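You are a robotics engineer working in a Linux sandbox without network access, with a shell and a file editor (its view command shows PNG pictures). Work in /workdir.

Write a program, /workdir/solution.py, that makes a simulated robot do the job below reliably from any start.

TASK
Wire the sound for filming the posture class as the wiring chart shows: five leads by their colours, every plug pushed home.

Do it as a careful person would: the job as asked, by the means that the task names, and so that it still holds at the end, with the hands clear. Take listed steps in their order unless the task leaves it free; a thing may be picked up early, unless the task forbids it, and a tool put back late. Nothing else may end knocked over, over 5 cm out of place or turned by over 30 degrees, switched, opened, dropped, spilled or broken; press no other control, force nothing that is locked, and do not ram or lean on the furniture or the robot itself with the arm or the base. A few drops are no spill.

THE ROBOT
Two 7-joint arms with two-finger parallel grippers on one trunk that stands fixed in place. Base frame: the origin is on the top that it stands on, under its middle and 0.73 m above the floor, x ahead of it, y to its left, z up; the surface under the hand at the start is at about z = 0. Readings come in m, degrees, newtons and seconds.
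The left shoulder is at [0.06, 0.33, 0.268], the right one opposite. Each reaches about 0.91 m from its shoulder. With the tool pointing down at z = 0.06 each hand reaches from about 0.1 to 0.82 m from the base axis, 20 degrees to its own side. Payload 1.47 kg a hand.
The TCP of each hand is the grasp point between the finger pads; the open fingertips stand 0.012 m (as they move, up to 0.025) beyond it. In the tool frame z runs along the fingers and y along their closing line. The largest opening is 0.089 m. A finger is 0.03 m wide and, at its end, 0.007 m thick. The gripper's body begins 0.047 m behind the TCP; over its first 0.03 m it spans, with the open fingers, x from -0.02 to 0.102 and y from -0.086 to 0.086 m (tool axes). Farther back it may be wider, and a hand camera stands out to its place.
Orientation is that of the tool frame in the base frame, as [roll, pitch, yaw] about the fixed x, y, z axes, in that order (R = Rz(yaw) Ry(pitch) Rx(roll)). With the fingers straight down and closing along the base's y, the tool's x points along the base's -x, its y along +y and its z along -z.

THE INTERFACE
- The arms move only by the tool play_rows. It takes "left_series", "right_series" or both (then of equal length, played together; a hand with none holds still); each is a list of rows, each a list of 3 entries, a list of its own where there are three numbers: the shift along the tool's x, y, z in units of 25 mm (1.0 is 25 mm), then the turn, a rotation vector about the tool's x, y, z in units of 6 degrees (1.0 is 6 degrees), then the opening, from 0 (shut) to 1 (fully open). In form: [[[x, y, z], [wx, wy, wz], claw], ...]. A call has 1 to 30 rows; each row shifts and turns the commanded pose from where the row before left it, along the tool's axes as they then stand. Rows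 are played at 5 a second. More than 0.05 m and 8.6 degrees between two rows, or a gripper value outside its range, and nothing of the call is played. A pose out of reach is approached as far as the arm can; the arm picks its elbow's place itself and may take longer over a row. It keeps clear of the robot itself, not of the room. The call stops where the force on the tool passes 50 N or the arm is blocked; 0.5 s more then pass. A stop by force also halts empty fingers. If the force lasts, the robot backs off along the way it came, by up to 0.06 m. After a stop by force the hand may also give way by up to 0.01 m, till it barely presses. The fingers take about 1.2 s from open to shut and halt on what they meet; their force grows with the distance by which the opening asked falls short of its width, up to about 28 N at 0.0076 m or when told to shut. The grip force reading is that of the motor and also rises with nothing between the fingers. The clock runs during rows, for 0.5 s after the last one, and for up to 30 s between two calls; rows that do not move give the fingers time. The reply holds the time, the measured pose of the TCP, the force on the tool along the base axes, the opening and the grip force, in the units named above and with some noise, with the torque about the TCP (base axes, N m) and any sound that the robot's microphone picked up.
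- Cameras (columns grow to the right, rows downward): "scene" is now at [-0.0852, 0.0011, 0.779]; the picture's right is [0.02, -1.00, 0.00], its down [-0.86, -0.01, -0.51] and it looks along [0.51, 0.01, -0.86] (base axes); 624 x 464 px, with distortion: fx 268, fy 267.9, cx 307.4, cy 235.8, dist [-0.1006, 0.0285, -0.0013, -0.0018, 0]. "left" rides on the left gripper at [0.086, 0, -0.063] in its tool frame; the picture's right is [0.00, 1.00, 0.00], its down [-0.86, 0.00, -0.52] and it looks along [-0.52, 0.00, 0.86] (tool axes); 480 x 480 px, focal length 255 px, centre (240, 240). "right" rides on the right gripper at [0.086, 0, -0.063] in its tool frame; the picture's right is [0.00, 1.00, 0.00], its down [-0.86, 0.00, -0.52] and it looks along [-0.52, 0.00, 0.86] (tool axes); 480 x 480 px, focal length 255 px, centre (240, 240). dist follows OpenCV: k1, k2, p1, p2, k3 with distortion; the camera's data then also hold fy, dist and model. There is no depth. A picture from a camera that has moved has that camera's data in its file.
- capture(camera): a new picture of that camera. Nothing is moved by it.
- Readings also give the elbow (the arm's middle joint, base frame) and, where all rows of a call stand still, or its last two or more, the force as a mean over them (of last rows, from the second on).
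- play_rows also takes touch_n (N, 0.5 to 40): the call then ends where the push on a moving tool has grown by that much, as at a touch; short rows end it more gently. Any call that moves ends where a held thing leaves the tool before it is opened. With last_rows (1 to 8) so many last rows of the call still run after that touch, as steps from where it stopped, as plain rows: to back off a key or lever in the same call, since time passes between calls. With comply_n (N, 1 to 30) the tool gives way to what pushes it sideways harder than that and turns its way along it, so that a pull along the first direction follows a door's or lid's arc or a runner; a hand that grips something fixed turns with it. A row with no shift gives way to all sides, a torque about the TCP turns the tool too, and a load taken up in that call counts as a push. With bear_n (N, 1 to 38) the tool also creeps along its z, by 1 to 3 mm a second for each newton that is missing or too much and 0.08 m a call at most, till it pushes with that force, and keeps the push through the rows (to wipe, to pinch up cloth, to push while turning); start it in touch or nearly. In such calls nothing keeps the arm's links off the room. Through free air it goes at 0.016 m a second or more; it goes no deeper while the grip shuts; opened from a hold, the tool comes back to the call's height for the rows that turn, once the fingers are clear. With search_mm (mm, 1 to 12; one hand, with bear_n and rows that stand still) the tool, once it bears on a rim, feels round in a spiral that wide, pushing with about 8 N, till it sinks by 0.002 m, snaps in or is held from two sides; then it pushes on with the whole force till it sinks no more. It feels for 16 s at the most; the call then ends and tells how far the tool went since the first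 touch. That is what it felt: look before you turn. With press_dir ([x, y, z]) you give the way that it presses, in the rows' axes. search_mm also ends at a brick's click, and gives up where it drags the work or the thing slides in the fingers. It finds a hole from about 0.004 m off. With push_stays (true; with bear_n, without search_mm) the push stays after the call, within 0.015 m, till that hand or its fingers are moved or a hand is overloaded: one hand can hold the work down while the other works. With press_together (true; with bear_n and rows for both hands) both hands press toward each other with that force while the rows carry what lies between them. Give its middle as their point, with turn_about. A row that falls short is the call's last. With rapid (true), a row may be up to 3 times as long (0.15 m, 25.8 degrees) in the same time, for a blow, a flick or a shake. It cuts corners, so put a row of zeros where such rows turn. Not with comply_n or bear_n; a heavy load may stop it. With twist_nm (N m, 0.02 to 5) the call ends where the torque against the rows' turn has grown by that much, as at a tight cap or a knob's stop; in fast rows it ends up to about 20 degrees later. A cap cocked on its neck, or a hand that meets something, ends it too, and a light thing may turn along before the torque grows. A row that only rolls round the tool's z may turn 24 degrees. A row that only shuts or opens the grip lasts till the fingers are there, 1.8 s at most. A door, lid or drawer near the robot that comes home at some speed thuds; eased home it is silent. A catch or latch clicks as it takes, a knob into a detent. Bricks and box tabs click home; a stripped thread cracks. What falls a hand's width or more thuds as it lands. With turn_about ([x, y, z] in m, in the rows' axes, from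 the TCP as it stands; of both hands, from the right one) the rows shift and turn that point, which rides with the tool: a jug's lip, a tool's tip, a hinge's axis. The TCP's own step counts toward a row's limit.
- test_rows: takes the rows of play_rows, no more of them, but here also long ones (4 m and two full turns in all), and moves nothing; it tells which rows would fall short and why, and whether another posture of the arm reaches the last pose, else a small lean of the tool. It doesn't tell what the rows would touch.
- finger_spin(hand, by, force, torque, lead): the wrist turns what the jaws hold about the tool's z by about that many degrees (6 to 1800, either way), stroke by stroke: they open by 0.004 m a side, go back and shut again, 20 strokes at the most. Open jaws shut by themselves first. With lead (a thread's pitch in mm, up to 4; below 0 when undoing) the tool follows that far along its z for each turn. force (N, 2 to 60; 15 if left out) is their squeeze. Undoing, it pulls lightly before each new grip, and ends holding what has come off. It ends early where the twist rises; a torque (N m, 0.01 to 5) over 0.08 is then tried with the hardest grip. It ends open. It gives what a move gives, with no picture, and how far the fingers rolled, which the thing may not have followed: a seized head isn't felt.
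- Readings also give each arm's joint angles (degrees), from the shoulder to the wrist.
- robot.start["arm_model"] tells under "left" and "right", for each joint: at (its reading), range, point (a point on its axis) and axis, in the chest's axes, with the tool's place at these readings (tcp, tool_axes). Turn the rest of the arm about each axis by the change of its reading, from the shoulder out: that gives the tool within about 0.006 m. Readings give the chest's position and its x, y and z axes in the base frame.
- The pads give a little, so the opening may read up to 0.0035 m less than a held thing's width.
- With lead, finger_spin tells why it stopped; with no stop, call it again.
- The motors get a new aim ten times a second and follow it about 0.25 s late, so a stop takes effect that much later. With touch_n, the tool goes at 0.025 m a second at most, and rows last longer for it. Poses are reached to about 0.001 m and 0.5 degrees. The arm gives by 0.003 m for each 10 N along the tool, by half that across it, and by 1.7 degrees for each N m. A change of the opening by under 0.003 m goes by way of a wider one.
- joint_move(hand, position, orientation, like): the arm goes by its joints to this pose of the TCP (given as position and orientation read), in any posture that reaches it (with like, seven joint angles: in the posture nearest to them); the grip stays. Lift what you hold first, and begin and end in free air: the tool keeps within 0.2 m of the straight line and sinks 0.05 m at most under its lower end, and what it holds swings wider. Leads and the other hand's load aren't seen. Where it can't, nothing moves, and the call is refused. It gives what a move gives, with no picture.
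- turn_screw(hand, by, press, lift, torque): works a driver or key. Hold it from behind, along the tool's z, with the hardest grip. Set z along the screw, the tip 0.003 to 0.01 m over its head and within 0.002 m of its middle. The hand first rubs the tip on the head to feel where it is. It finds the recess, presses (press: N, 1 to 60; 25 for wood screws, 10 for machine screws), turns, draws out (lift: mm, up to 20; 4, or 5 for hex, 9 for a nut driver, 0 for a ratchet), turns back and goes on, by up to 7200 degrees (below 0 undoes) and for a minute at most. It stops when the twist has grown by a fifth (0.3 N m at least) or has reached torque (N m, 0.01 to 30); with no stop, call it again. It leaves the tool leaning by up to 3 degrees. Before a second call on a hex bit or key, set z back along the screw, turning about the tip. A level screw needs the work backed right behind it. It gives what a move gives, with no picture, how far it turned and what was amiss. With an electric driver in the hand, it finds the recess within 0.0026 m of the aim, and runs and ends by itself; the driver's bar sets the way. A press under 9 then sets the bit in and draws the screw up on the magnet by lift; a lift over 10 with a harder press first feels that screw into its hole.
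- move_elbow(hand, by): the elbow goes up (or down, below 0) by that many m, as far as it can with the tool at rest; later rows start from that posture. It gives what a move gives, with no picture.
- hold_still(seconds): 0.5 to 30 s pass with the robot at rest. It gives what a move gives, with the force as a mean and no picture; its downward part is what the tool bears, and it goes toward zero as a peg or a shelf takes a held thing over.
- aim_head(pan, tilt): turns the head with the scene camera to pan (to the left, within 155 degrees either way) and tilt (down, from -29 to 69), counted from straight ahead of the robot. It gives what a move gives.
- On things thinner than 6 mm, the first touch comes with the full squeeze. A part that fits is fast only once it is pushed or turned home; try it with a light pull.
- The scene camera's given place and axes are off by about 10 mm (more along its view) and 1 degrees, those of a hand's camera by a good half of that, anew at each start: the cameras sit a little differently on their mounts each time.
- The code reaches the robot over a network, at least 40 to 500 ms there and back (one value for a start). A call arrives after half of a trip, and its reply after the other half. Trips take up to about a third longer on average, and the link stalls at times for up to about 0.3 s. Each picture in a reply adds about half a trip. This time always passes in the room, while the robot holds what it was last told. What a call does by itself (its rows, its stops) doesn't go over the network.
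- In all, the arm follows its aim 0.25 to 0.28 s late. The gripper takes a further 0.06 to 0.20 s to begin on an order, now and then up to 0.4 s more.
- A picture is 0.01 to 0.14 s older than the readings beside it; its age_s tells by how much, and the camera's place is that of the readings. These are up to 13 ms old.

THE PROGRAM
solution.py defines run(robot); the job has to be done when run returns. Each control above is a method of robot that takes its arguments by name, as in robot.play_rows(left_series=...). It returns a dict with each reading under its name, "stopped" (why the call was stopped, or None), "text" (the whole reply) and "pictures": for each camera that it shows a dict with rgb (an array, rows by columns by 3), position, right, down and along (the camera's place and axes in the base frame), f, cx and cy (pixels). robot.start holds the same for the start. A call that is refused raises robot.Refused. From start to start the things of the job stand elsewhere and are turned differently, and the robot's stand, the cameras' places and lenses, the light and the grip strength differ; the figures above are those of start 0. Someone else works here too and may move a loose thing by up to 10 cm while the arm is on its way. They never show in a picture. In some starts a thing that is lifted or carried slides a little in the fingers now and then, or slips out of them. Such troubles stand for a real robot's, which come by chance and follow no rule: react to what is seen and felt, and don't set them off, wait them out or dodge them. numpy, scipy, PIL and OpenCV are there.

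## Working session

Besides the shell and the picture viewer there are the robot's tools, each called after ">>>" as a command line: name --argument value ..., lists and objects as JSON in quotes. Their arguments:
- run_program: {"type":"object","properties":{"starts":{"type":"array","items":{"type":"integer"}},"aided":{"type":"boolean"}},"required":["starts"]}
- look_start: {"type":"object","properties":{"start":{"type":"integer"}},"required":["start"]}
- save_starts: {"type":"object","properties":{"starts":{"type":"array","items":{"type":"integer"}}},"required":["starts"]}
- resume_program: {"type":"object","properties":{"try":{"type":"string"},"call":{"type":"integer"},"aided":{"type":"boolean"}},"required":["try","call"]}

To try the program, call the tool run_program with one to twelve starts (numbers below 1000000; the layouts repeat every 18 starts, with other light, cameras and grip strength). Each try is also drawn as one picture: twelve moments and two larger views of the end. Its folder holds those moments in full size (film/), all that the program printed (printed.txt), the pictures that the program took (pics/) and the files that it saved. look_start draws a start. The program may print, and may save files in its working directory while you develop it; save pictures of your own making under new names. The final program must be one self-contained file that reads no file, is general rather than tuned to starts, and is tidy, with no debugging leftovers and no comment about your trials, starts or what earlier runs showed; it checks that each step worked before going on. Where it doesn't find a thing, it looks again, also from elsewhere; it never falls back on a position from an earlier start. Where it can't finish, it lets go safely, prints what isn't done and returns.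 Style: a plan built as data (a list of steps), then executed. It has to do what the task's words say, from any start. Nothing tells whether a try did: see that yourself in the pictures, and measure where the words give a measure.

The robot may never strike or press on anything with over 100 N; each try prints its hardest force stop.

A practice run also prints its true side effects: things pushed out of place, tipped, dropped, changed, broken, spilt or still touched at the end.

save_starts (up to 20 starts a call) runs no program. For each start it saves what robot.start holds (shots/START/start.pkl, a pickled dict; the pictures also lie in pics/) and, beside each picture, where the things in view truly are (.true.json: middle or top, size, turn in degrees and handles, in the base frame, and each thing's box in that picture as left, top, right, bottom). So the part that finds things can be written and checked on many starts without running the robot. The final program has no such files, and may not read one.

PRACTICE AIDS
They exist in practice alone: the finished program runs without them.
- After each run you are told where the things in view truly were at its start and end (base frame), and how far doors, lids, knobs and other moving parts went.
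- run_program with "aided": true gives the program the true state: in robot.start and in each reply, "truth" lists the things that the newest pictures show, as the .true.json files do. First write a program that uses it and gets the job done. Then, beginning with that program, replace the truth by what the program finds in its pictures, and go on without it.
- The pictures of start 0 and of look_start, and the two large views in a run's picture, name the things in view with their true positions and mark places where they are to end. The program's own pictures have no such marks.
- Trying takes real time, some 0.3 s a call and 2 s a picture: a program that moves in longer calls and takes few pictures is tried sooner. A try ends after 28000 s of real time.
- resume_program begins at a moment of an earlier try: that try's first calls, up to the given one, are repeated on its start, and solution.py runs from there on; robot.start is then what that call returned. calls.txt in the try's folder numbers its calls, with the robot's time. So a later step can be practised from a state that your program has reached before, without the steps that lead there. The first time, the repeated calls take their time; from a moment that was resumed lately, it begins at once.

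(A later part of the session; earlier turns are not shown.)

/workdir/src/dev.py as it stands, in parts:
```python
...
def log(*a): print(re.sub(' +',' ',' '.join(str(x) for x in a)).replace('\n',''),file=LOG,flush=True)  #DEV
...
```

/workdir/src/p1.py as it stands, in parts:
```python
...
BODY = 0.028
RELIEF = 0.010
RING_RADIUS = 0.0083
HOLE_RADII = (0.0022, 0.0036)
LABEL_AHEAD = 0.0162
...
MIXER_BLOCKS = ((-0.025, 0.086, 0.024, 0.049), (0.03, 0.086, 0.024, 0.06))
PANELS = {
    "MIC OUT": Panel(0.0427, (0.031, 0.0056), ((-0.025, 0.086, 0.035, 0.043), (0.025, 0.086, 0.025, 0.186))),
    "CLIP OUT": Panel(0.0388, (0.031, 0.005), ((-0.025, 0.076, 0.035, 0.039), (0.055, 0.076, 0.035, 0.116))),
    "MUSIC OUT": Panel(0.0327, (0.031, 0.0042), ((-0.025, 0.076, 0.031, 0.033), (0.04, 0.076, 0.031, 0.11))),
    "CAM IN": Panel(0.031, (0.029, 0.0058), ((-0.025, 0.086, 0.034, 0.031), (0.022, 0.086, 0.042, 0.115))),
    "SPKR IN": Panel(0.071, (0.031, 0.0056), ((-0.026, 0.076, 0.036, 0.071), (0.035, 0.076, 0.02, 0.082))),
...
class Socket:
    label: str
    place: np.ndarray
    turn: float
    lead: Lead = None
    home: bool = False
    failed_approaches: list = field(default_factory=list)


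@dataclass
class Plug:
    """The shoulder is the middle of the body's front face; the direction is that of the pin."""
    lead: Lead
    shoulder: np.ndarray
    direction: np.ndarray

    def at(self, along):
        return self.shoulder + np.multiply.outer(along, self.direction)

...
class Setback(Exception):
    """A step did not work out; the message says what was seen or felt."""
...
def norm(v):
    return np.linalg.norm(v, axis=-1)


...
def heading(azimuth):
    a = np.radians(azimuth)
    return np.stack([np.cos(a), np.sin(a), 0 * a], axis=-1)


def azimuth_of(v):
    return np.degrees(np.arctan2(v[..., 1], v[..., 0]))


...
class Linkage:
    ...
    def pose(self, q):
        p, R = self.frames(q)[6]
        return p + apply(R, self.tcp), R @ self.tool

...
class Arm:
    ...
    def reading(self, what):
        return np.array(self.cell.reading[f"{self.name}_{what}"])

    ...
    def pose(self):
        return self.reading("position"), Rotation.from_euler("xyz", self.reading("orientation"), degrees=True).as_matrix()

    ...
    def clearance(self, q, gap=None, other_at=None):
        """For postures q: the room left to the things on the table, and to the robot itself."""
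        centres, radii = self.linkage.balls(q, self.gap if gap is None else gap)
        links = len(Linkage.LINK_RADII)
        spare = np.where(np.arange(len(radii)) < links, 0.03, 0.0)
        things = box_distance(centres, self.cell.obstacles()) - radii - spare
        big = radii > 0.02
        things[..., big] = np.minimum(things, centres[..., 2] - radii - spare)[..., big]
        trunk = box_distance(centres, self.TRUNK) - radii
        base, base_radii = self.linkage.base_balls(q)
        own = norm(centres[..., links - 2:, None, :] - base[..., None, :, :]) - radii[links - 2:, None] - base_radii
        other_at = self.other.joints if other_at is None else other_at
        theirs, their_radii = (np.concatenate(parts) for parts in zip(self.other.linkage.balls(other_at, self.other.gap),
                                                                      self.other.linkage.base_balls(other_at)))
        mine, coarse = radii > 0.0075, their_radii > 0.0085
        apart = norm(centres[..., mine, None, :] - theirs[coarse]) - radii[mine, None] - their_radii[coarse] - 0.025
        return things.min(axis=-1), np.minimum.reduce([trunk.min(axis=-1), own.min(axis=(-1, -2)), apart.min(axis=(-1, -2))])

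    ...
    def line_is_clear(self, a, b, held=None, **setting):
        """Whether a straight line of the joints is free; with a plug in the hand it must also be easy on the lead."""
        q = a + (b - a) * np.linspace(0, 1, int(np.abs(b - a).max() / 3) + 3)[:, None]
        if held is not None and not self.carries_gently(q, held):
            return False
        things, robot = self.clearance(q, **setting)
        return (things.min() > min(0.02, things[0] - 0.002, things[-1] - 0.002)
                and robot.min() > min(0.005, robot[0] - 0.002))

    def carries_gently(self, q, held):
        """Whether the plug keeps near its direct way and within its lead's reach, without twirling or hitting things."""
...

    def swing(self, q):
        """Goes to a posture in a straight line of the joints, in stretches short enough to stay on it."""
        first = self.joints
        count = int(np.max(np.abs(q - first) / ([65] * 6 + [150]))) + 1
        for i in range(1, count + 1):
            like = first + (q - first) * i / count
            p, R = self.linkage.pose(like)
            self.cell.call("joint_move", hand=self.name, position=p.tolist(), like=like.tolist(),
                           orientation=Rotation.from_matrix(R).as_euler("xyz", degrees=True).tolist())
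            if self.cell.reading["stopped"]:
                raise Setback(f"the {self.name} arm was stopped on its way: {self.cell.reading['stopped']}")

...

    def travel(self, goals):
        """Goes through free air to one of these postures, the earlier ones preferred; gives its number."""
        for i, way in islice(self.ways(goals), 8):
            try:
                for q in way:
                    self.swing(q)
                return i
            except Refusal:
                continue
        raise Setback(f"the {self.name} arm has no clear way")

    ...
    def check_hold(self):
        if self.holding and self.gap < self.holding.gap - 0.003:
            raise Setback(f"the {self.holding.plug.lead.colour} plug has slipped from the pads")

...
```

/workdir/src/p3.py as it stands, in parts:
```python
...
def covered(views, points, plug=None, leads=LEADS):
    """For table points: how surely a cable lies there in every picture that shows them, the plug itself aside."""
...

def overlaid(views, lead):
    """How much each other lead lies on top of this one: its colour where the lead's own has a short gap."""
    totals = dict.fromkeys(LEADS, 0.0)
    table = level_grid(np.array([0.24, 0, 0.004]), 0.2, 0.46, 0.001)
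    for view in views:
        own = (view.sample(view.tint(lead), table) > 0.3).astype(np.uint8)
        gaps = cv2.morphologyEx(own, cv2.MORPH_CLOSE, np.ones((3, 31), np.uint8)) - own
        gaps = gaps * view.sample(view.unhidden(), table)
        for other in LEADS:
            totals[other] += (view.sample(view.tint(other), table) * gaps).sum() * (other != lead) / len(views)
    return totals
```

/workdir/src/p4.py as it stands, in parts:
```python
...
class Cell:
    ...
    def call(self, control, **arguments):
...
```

View /workdir/v/a.png

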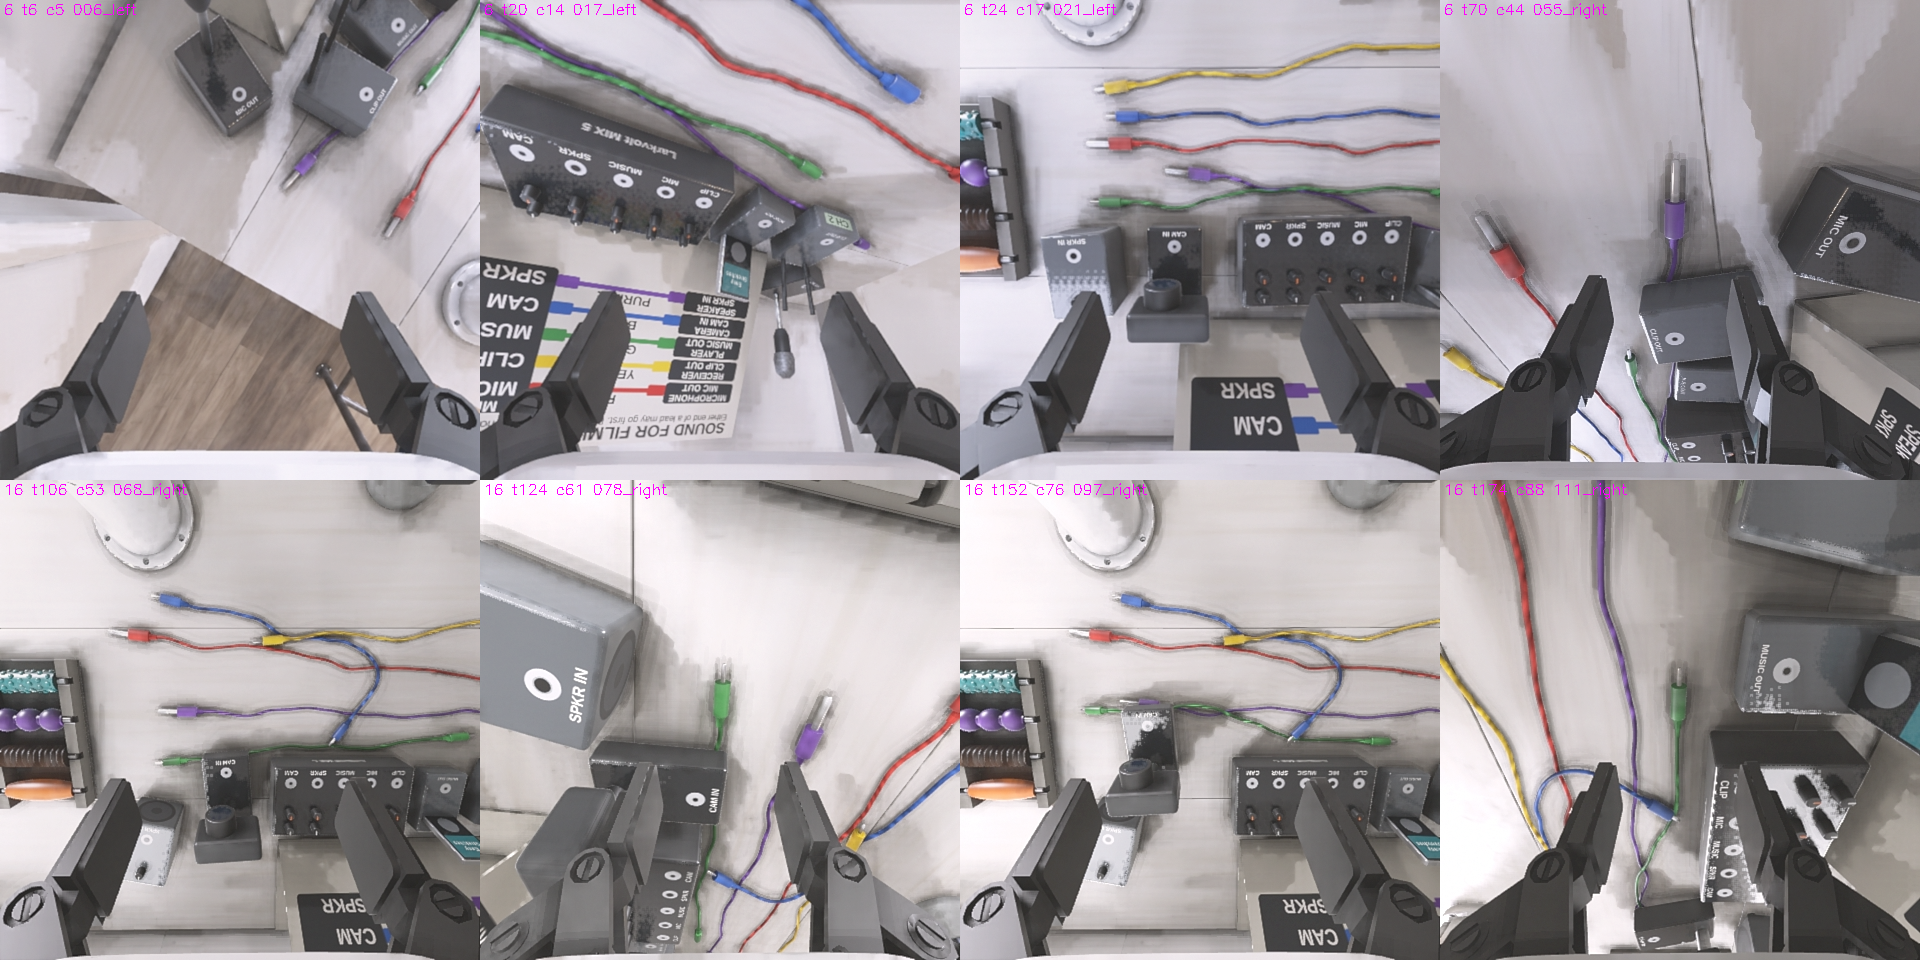

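```bash
cd /workdir && awk '$2>122 && $2<150' runs/018_start16/calls.txt | tr '\n' ';'; echo; awk '$2>69 && $2<95' runs/018_start6/calls.txt | tr '\n' ';'; cat > solution.py <<'E'
import numpy as np
from scipy.spatial.transform import Rotation
def run(robot):
    r=robot.start
    def show(tag):
        c=robot.capture(camera='scene')
        print(tag,c['right_position'],c['right_force'],c['right_finger_gap'],[(t['name'][:8],t['centre'],t.get('yaw',t.get('turn')),t.get('tilt')) for t in c['truth'] if any(k in t['name'] for k in ('receiver','camera','player'))])
    show('0')
    side=np.sign(r['right_position'][1])
    for i in range(8):
        R=Rotation.from_euler('xyz',r['right_orientation'],degrees=True).as_matrix()
        d=R.T@np.array([-0.003,side*0.001,0.0004*(i==0)])/0.025
        r=robot.play_rows(right_series=[[d.tolist(),[0,0,0],0]]*4); show(str(i+1))
E
```

```text
60 123.4 s joint_move;61 123.7 s capture;62 125.5 s play_rows;63 125.9 s capture;64 127.9 s play_rows;65 131.6 s play_rows;66 133.6 s play_rows;67 135.1 s play_rows;68 136.4 s play_rows;69 138.0 s joint_move;70 139.5 s play_rows;71 141.0 s play_rows;72 143.1 s play_rows;73 146.3 s joint_move;74 149.6 s joint_move;
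43 70.0 s joint_move;44 70.1 s capture;45 71.7 s play_rows;46 71.9 s capture;47 73.8 s play_rows;48 77.3 s play_rows;49 79.0 s play_rows;50 80.3 s play_rows;51 81.5 s play_rows;52 86.3 s play_rows;53 87.6 s play_rows;54 89.8 s play_rows;55 91.9 s joint_move;56 94.0 s joint_move;
```

>>> resume_program --try "018_start16" --call 67 --aided true

```text
start 16: the program crashed; ended at 136 s after 1 calls; force stops 0; side effects: sd green lead b is still touched; picture: runs/019_start16/film.png
truly, at the start (base frame, m): red lead middle [0.243, -0.057, 0.003]; red plug middle [0.277, 0.244, 0.007], turned -5.0 degrees; red plug middle [0.206, -0.357, 0.007], turned 172.0 degrees; yellow lead middle [0.2, 0.076, 0.003]; yellow plug middle [0.186, 0.315, 0.006], turned 5.0 degrees; yellow plug middle [0.214, -0.162, 0.006], turned -165.0 degrees; green lead middle [0.377, -0.092, 0.003]; green plug middle [0.357, 0.132, 0.006], turned 6.0 degrees; green plug middle [0.396, -0.314, 0.007], turned -139.0 degrees; blue lead middle [0.223, -0.111, 0.004]; blue plug middle [0.35, -0.054, 0.006], turned 57.0 degrees; blue plug middle [0.161, -0.303, 0.006], turned -12.0 degrees; purple lead middle [0.32, -0.028, 0.003]; purple plug middle [0.325, 0.239, 0.007], turned 178.0 degrees; purple plug middle [0.316, -0.295, 0.007], turned 0.0 degrees; music player middle [0.456, 0.102, 0.054], turned -92.0 degrees
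truly, at the end (base frame, m): red lead middle [0.243, -0.057, 0.003]; red plug middle [0.277, 0.244, 0.007], turned -5.0 degrees; red plug middle [0.206, -0.357, 0.007], turned 172.0 degrees; yellow lead middle [0.2, 0.076, 0.003]; yellow plug middle [0.186, 0.315, 0.006], turned 5.0 degrees; yellow plug middle [0.214, -0.162, 0.006], turned -165.0 degrees; green lead middle [0.377, -0.091, 0.003]; green plug middle [0.356, 0.132, 0.006], turned 5.0 degrees; green plug middle [0.397, -0.314, 0.008], turned 172.0 degrees; blue lead middle [0.223, -0.111, 0.004]; blue plug middle [0.35, -0.054, 0.006], turned 57.0 degrees; blue plug middle [0.161, -0.303, 0.006], turned -12.0 degrees; purple lead middle [0.32, -0.028, 0.003]; purple plug middle [0.325, 0.239, 0.007], turned 178.0 degrees; purple plug middle [0.316, -0.295, 0.007], turned 0.0 degrees; video camera middle [0.435, -0.225, 0.059], turned -86.0 degrees
Traceback (most recent call last):
  File "solution.py", line 8, in run
    show('0')
    ~~~~^^^^^
  File "solution.py", line 7, in show
    print(tag,c['right_position'],c['right_force'],c['right_finger_gap'],[(t['name'][:8],t['centre'],t.get('yaw',t.get('turn')),t.get('tilt')) for t in c['truth'] if any(k in t['name'] for k in ('receiver','camera','player'))])
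              ~^^^^^^^^^^^^^^^^^^
KeyError: 'right_position'
```

>>> resume_program --try "018_start6" --call 50 --aided true

```text
start 6: the program crashed; ended at 81 s after 1 calls; force stops 0; side effects: sd purple lead a is still touched; picture: runs/020_start6/film.png
truly, at the start (base frame, m): red lead middle [0.238, -0.01, 0.003]; red plug middle [0.237, 0.292, 0.007], turned 1.0 degrees; red plug middle [0.237, -0.312, 0.007], turned 179.0 degrees; yellow lead middle [0.14, -0.069, 0.003]; yellow plug middle [0.109, 0.168, 0.006], turned 23.0 degrees; yellow plug middle [0.171, -0.306, 0.006], turned 15.0 degrees; green lead middle [0.3, -0.099, 0.004]; green plug middle [0.3, 0.125, 0.006], turned -8.0 degrees; green plug middle [0.31, -0.322, 0.006], turned 179.0 degrees; blue lead middle [0.203, -0.08, 0.003]; blue plug middle [0.204, 0.134, 0.006], turned 178.0 degrees; blue plug middle [0.204, -0.294, 0.006], turned 3.0 degrees; purple lead middle [0.327, 0.048, 0.004]; purple plug middle [0.385, 0.308, 0.008], turned -61.0 degrees; purple plug middle [0.274, -0.213, 0.008], turned 0.0 degrees; music player middle [0.399, 0.107, 0.054], turned -103.0 degrees
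truly, at the end (base frame, m): red lead middle [0.238, -0.01, 0.003]; red plug middle [0.237, 0.292, 0.007], turned 1.0 degrees; red plug middle [0.237, -0.312, 0.007], turned 179.0 degrees; yellow lead middle [0.14, -0.069, 0.003]; yellow plug middle [0.109, 0.168, 0.006], turned 23.0 degrees; green lead middle [0.3, -0.099, 0.004]; green plug middle [0.3, 0.125, 0.006], turned -8.0 degrees; blue lead middle [0.203, -0.08, 0.003]; blue plug middle [0.204, 0.134, 0.006], turned 178.0 degrees; blue plug middle [0.204, -0.294, 0.006], turned 3.0 degrees; purple lead middle [0.327, 0.048, 0.003]; purple plug middle [0.384, 0.31, 0.008], turned -15.0 degrees; purple plug middle [0.274, -0.213, 0.008], turned -2.0 degrees; clip microphone receiver middle [0.392, 0.202, 0.058], turned -90.0 degrees; desk microphone middle [0.524, 0.266, 0.093], turned -114.0 degrees; music player middle [0.399, 0.107, 0.054], turned -103.0 degrees
Traceback (most recent call last):
  File "solution.py", line 8, in run
    show('0')
    ~~~~^^^^^
  File "solution.py", line 7, in show
    print(tag,c['right_position'],c['right_force'],c['right_finger_gap'],[(t['name'][:8],t['centre'],t.get('yaw',t.get('turn')),t.get('tilt')) for t in c['truth'] if any(k in t['name'] for k in ('receiver','camera','player'))])
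              ~^^^^^^^^^^^^^^^^^^
KeyError: 'right_position'
```

```bash
cd /workdir && cat > solution.py <<'E'
import numpy as np
from scipy.spatial.transform import Rotation
def run(robot):
    r=robot.play_rows(right_series=[[[0,0,0],[0,0,0],0]])
    def show(tag):
        c=robot.capture(camera='right')
        print(tag,r['right_position'],r['right_force'],[(t['name'][:5],t.get('centre',t.get('middle')),t.get('yaw')) for t in c['truth'] if any(k in t['name'] for k in ('receiver','camera','player'))])
    show('0')
    side=np.sign(r['right_position'][1])
    for i in range(7):
        R=Rotation.from_euler('xyz',r['right_orientation'],degrees=True).as_matrix()
        d=R.T@np.array([-0.003,side*0.0005,0.0002*(i==0)])/0.025
        r=robot.play_rows(right_series=[[d.tolist(),[0,0,0],0]]*4+[[[0,0,0],[0,0,0],0]]*3); show(str(i+1))
E
```

```text
(no output)
```

>>> resume_program --try "018_start16" --call 67 --aided true

```text
start 16: the program ran to its end; ended at 157 s after 16 calls; force stops 0; side effects: sd green lead b is still touched; sd purple lead b is still touched; picture: runs/021_start16/film.png
truly, at the start (base frame, m): red lead middle [0.243, -0.057, 0.003]; red plug middle [0.277, 0.244, 0.007], turned -5.0 degrees; red plug middle [0.206, -0.357, 0.007], turned 172.0 degrees; yellow lead middle [0.2, 0.076, 0.003]; yellow plug middle [0.186, 0.315, 0.006], turned 5.0 degrees; yellow plug middle [0.214, -0.162, 0.006], turned -165.0 degrees; green lead middle [0.377, -0.092, 0.003]; green plug middle [0.357, 0.132, 0.006], turned 6.0 degrees; green plug middle [0.396, -0.314, 0.007], turned -139.0 degrees; blue lead middle [0.223, -0.111, 0.004]; blue plug middle [0.35, -0.054, 0.006], turned 57.0 degrees; blue plug middle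 [0.161, -0.303, 0.006], turned -12.0 degrees; purple lead middle [0.32, -0.028, 0.003]; purple plug middle [0.325, 0.239, 0.007], turned 178.0 degrees; purple plug middle [0.316, -0.295, 0.007], turned 0.0 degrees; music player middle [0.456, 0.102, 0.054], turned -92.0 degrees
truly, at the end (base frame, m): red lead middle [0.243, -0.057, 0.003]; red plug middle [0.277, 0.244, 0.007], turned -5.0 degrees; red plug middle [0.206, -0.357, 0.007], turned 172.0 degrees; yellow lead middle [0.2, 0.076, 0.003]; yellow plug middle [0.186, 0.315, 0.006], turned 5.0 degrees; yellow plug middle [0.214, -0.162, 0.006], turned -166.0 degrees; green lead middle [0.352, -0.115, 0.003]; green plug middle [0.359, 0.107, 0.006], turned 3.0 degrees; green plug middle [0.316, -0.328, 0.009], turned 172.0 degrees; blue lead middle [0.223, -0.111, 0.004]; blue plug middle [0.35, -0.054, 0.006], turned 57.0 degrees; blue plug middle [0.161, -0.303, 0.006], turned -12.0 degrees; purple lead middle [0.319, -0.028, 0.003]; purple plug middle [0.324, 0.239, 0.008], turned 5.0 degrees; purple plug middle [0.302, -0.294, 0.007], turned 177.0 degrees; video camera middle [0.382, -0.256, 0.059], turned -95.0 degrees
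0 [0.3972, -0.313, 0.026] [-0.8, 0.7, -0.6] [('video', [0.435, -0.225, 0.059], -86.0)]
1 [0.3866, -0.3138, 0.0277] [2.2, 2.9, 0.7] [('video', [0.434, -0.225, 0.058], -86.0)]
2 [0.3771, -0.3154, 0.0282] [3.7, 2.3, -0.2] [('video', [0.431, -0.229, 0.058], -83.0)]
3 [0.3637, -0.3192, 0.0274] [2.7, 2.2, 0.4] [('video', [0.42, -0.236, 0.058], -86.0)]
4 [0.3506, -0.3215, 0.0273] [2.9, 0.4, -0.9] [('video', [0.41, -0.242, 0.058], -88.0)]
5 [0.3393, -0.3232, 0.0273] [2.9, 1.0, 0.9] [('video', [0.402, -0.246, 0.058], -90.0)]
6 [0.3267, -0.3257, 0.0264] [3.1, 0.3, 0.1] [('video', [0.391, -0.252, 0.058], -93.0)]
7 [0.3158, -0.3273, 0.0269] [3.5, -0.5, 0.0] [('video', [0.382, -0.256, 0.059], -95.0)]
```

>>> resume_program --try "018_start6" --call 50 --aided true

```text
start 6: the program ran to its end; ended at 98 s after 16 calls; force stops 0; side effects: sd purple lead a is still touched; picture: runs/022_start6/film.png
truly, at the start (base frame, m): red lead middle [0.238, -0.01, 0.003]; red plug middle [0.237, 0.292, 0.007], turned 1.0 degrees; red plug middle [0.237, -0.312, 0.007], turned 179.0 degrees; yellow lead middle [0.14, -0.069, 0.003]; yellow plug middle [0.109, 0.168, 0.006], turned 23.0 degrees; yellow plug middle [0.171, -0.306, 0.006], turned 15.0 degrees; green lead middle [0.3, -0.099, 0.004]; green plug middle [0.3, 0.125, 0.006], turned -8.0 degrees; green plug middle [0.31, -0.322, 0.006], turned 179.0 degrees; blue lead middle [0.203, -0.08, 0.003]; blue plug middle [0.204, 0.134, 0.006], turned 178.0 degrees; blue plug middle [0.204, -0.294, 0.006], turned 3.0 degrees; purple lead middle [0.327, 0.048, 0.004]; purple plug middle [0.385, 0.308, 0.008], turned -61.0 degrees; purple plug middle [0.274, -0.213, 0.008], turned 0.0 degrees; music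 player middle [0.399, 0.107, 0.054], turned -103.0 degrees
truly, at the end (base frame, m): red lead middle [0.238, -0.01, 0.003]; red plug middle [0.237, 0.292, 0.007], turned 1.0 degrees; red plug middle [0.237, -0.312, 0.007], turned 179.0 degrees; yellow lead middle [0.14, -0.069, 0.003]; yellow plug middle [0.109, 0.168, 0.006], turned 23.0 degrees; yellow plug middle [0.171, -0.306, 0.006], turned 15.0 degrees; green lead middle [0.303, -0.099, 0.004]; green plug middle [0.301, 0.125, 0.006], turned 1.0 degrees; blue lead middle [0.203, -0.08, 0.003]; blue plug middle [0.204, 0.134, 0.006], turned 178.0 degrees; blue plug middle [0.204, -0.294, 0.006], turned 3.0 degrees; purple lead middle [0.309, 0.055, 0.003]; purple plug middle [0.302, 0.321, 0.008], turned -14.0 degrees; purple plug middle [0.273, -0.208, 0.008], turned 162.0 degrees; clip microphone receiver middle [0.343, 0.217, 0.058], turned -81.0 degrees; music player middle [0.399, 0.107, 0.054], turned -103.0 degrees
0 [0.3818, 0.2961, 0.0262] [-0.6, -0.4, 0.0] [('clip ', [0.392, 0.202, 0.058], -90.0), ('music', [0.399, 0.107, 0.054], -103.0)]
1 [0.3696, 0.2976, 0.0275] [0.0, 0.1, 0.3] [('clip ', [0.392, 0.202, 0.058], -90.0), ('music', [0.399, 0.107, 0.054], -103.0)]
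2 [0.3585, 0.299, 0.0262] [0.7, -3.2, 0.2] [('clip ', [0.392, 0.202, 0.058], -90.0), ('music', [0.399, 0.107, 0.054], -103.0)]
3 [0.3466, 0.3003, 0.0263] [0.5, -2.8, 0.3] [('clip ', [0.386, 0.205, 0.058], -88.0), ('music', [0.399, 0.107, 0.054], -103.0)]
4 [0.3349, 0.302, 0.0261] [0.3, -4.3, -0.6] [('clip ', [0.376, 0.208, 0.058], -86.0), ('music', [0.399, 0.107, 0.054], -103.0)]
5 [0.3227, 0.3037, 0.0262] [1.7, -4.7, 0.0] [('clip ', [0.362, 0.21, 0.058], -83.0), ('music', [0.399, 0.107, 0.054], -103.0)]
6 [0.3123, 0.3047, 0.026] [0.6, -6.0, 0.5] [('clip ', [0.354, 0.212, 0.058], -82.0), ('music', [0.399, 0.107, 0.054], -103.0)]
7 [0.2998, 0.3079, 0.026] [1.7, -5.1, -0.6] [('clip ', [0.343, 0.217, 0.058], -81.0), ('music', [0.399, 0.107, 0.054], -103.0)]
```

```bash
cd /workdir
python3 - <<'E'
import glob,re,numpy as np
rows=[]
for d in sorted(glob.glob('runs/018_*')):
    for l in open(d+'/log.txt'):
        if l.startswith('=='): col=l.split()[1]; first=True
        if l.startswith('then'): g=re.search(r'G\((.*?)\)',l)[1].split(','); cost=l.split()[-2]
        if l.startswith('shut'): gap=float(l.split()[1]); t0=re.search(r'tilt (\d+)',l)
        if l.startswith('hover') and first:
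            first=False; h=re.search(r'slid (\S+) side (\S+).*tilt (\d+)',l)
            if h: rows.append([abs(int(g[1])),round(gap*1000-(15 if col in('red','purple') else 12),1),int(h[3]),float(h[2]),int(t0[1]) if t0 else 0,float(cost),None,col[0]])
        if l.startswith(' try') and rows: rows[-1][6]=float(re.findall(r'-?\d+\.?\d*',l)[0])
for sk in (0,10,20,30):
    R=[r for r in rows if r[0]==sk]; print(sk,len(R),'gap',np.percentile([r[1] for r in R],[0,50,90,100]).round(2),'tilt',np.percentile([r[2] for r in R],[50,90,100]))
print('skew gap tilt side lying cost ahead')
for r in sorted(rows,key=lambda r:-r[2])[:22]: print(r)
print(sorted(r[5] for r in rows)[-20:]); print(sorted(r[6] for r in rows if r[6] is not None)[::5])
E
```

```text
0 70 gap [-0.7 -0.2  0.1  0.4] tilt [ 1.  3. 22.]
10 28 gap [-0.5   0.    0.23  0.5 ] tilt [2.  4.3 8. ]
20 5 gap [0.1 0.4 0.5 0.5] tilt [ 7.   9.2 10. ]
30 1 gap [0.6 0.6 0.6 0.6] tilt [4. 4. 4.]
skew gap tilt side lying cost ahead
[0, -0.3, 22, 1.6, 86, 12.6, None, 'g']
[20, 0.4, 10, -2.8, 90, 19.3, None, 'g']
[20, 0.5, 8, 0.7, 90, 17.1, None, 'p']
[10, 0.1, 8, -0.9, 81, 15.0, 0.7, 'p']
[0, -0.3, 7, -0.9, 90, 7.5, 2.4, 'g']
[20, 0.4, 7, 0.3, 90, 18.8, -0.5, 'g']
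[10, 0.2, 5, 2.8, 89, 28.0, -0.4, 'b']
[20, 0.5, 5, -3.5, 90, 18.5, -0.8, 'b']
[10, 0.0, 5, 1.1, 90, 12.4, -0.4, 'r']
[10, 0.2, 4, 2.6, 90, 16.2, 0.0, 'y']
[10, 0.4, 4, 4.8, 90, 15.2, 0.9, 'p']
[0, 0.0, 4, -1.6, 90, 11.2, 2.1, 'p']
[0, -0.4, 4, -2.0, 85, 10.3, 0.1, 'b']
[30, 0.6, 4, -3.2, 90, 19.6, 1.3, 'g']
[0, 0.1, 4, -0.6, 90, 12.2, 0.4, 'g']
[0, -0.6, 4, 0.2, 90, 9.8, 1.2, 'b']
[0, 0.1, 3, 1.7, 87, 14.1, -0.7, 'y']
[0, -0.1, 3, 0.4, 90, 11.1, 1.2, 'p']
[10, 0.0, 3, 2.9, 90, 12.3, 0.5, 'r']
[0, -0.3, 3, 1.1, 90, 12.3, 0.2, 'r']
[10, -0.1, 3, -1.0, 90, 19.4, 0.1, 'b']
[10, 0.0, 2, -2.0, 90, 15.3, -0.1, 'r']
[16.8, 16.8, 17.0, 17.1, 17.1, 17.2, 17.9, 18.0, 18.2, 18.2, 18.3, 18.5, 18.6, 18.7, 18.8, 18.9, 19.3, 19.4, 19.6, 28.0]
[-4.8, -1.6, -1.1, -0.8, -0.6, -0.4, -0.3, -0.2, -0.1, -0.0, 0.1, 0.1, 0.3, 0.4, 0.5, 0.6, 0.7, 1.0, 1.2, 1.7, 5.2]
```

```bash
cd /workdir && cp -r src src_v3b && python3 - <<'E'
import re
def sub(f,a,b,n=1):
    s=open(f).read(); assert s.count(a)>=1,(f,a); assert n!=1 or s.count(a)==1,(f,a,s.count(a)); open(f,'w').write(s.replace(a,b))
f='src/p1.py'
sub(f,"RELIEF = 0.010\n","RELIEF = 0.010\nCABLE_RADIUS = 0.0025\n")
sub(f,"    home: bool = False\n    failed_approaches: list = field(default_factory=list)\n",
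"""    home: bool = False
    failed_approaches: list = field(default_factory=list)

    @property
    def on_mixer(self):
        return PANELS[self.label].blocks is MIXER_BLOCKS

    def device_boxes(self):
        return [(*(self.place + heading(self.turn) * (near + far) / 2)[:2], self.turn, (far - near) / 2, half_width, top)
                for near, far, half_width, top in PANELS[self.label].blocks]
""")
sub(f,"- radii[links - 2:, None] - base_radii\n","- radii[links - 2:, None] - base_radii - 0.012\n")
sub(f,'''        if held is not None and not self.carries_gently(q, held):
            return False
        things, robot = self.clearance(q, **setting)
        return (things.min() > min(0.02, things[0] - 0.002, things[-1] - 0.002)
                and robot.min() > min(0.005, robot[0] - 0.002))
''','''        p, _ = self.linkage.pose(q)
        if p[:, 2].min() < min(p[0, 2], p[-1, 2], 0.2) - 0.045 or self.cell.among_leads(p[1:-1], p[[0, -1], 0].max()).any():
            return False
        if held is not None and not self.carries_gently(q, held):
            return False
        return all(room.min() > min(enough, room[0] - 0.002, room[-1] - 0.002)
                   for room, enough in zip(self.clearance(q, **setting), (0.02, 0.003)))
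''')
s=open(f).read()
a=s.index("    def swing(self, q):"); b=s.index("    def travel(self, goals):")
s=s[:a]+'''    def joint_move(self, q):
        p, R = self.linkage.pose(q)
        reply = self.cell.call("joint_move", hand=self.name, position=p.tolist(), like=q.tolist(),
                               orientation=Rotation.from_matrix(R).as_euler("xyz", degrees=True).tolist())
        if reply["stopped"]:
            raise Setback(f"the {self.name} arm was stopped on its way: {reply['stopped']}")
        if self.holding and norm(self.reading("force")) > 4.5:
            raise Setback(f"the {self.holding.plug.lead.colour} lead is caught on something")

    def swing(self, q):
        """Goes to a posture in a straight line of the joints, in stretches short enough to stay on it."""
        count = int(np.max(np.abs(q - self.joints) / ([65] * 6 + [150]))) + 1
        for goal in np.linspace(self.joints, q, count + 1)[1:]:
            try:
                self.joint_move(goal)
            except Refusal:
                for nearer in np.linspace(self.joints, goal, 4)[1:]:
                    self.joint_move(nearer)
                log("split helped")  #DEV

    def ways(self, goals):
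        """Clear ways from the present posture to any of the goals: first the direct ones, then detours."""
        held = self.holding and self.holding.held
        for i, goal in enumerate(goals):
            if self.line_is_clear(self.joints, goal, held):
                yield i, [goal]
        chance = np.random.default_rng(0)
        for spread, (i, goal) in product((12, 25, 45, 30), enumerate(goals[:3])):
            now = self.joints
            vias = now + (goal - now) * chance.uniform(0.1, 0.9, (150, 1)) + chance.normal(0, spread, (150, 7))
            vias = np.clip(vias, self.linkage.low + 10, self.linkage.high - 10)
            (things, robot), places = self.clearance(vias), self.linkage.pose(vias)[0]
            usable = (things > 0.04) & (robot > 0.015) & (vias[:, 5] > 15) & (places[:, 2] > 0.1) & ~self.cell.among_leads(places)
            if held:
                start, end = (self.linkage.pose(q)[0] for q in (now, goal))
                usable &= norm(places - start) + norm(places - end) < norm(end - start) + 0.1
            vias = vias[usable]
            vias = vias[np.argsort(norm(vias - now) + norm(vias - goal))][:24]
            firsts, lasts = [], []
            for via in vias:
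                first, last = self.line_is_clear(now, via, held), self.line_is_clear(via, goal, held)
                firsts, lasts = firsts + [via] * first, lasts + [via] * last
                if first and last and self.line_is_clear(self.joints, via, held):
                    yield i, [via, goal]
            for first, last in product(firsts[:5], lasts[:5]):
                if not held and self.line_is_clear(first, last) and self.line_is_clear(self.joints, first):
                    yield i, [first, last, goal]

'''+s[b:]
open(f,'w').write(s)
sub(f,"if self.holding and self.gap < self.holding.gap - 0.003:","if self.holding and self.gap < 0.75 * self.holding.gap:")

f='src/p3.py'
sub(f,"def overlaid(views, lead):",'''def cable_behind(views, plug):
    """Follows the cable over the table from the back of its plug; gives points 1 cm apart, each with its azimuth."""
    point, azimuth, bends = np.r_[plug.at(-BODY - RELIEF)[:2], CABLE_RADIUS], azimuth_of(plug.direction), np.arange(-30, 31, 3.0)
    for _ in range(22):
        rays = point - heading(azimuth + bends)[:, None] * np.linspace(0.003, 0.021, 10)[:, None]
        support = covered(views, rays, leads=[plug.lead]).mean(axis=1)
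        if support.max() < 0.4:
            return
        azimuth += np.average(bends, weights=support ** 6)
        point = point - heading(azimuth) * 0.01
        yield point, azimuth


def overlaid(views, lead):''')
E
```

```text
(no output)
```

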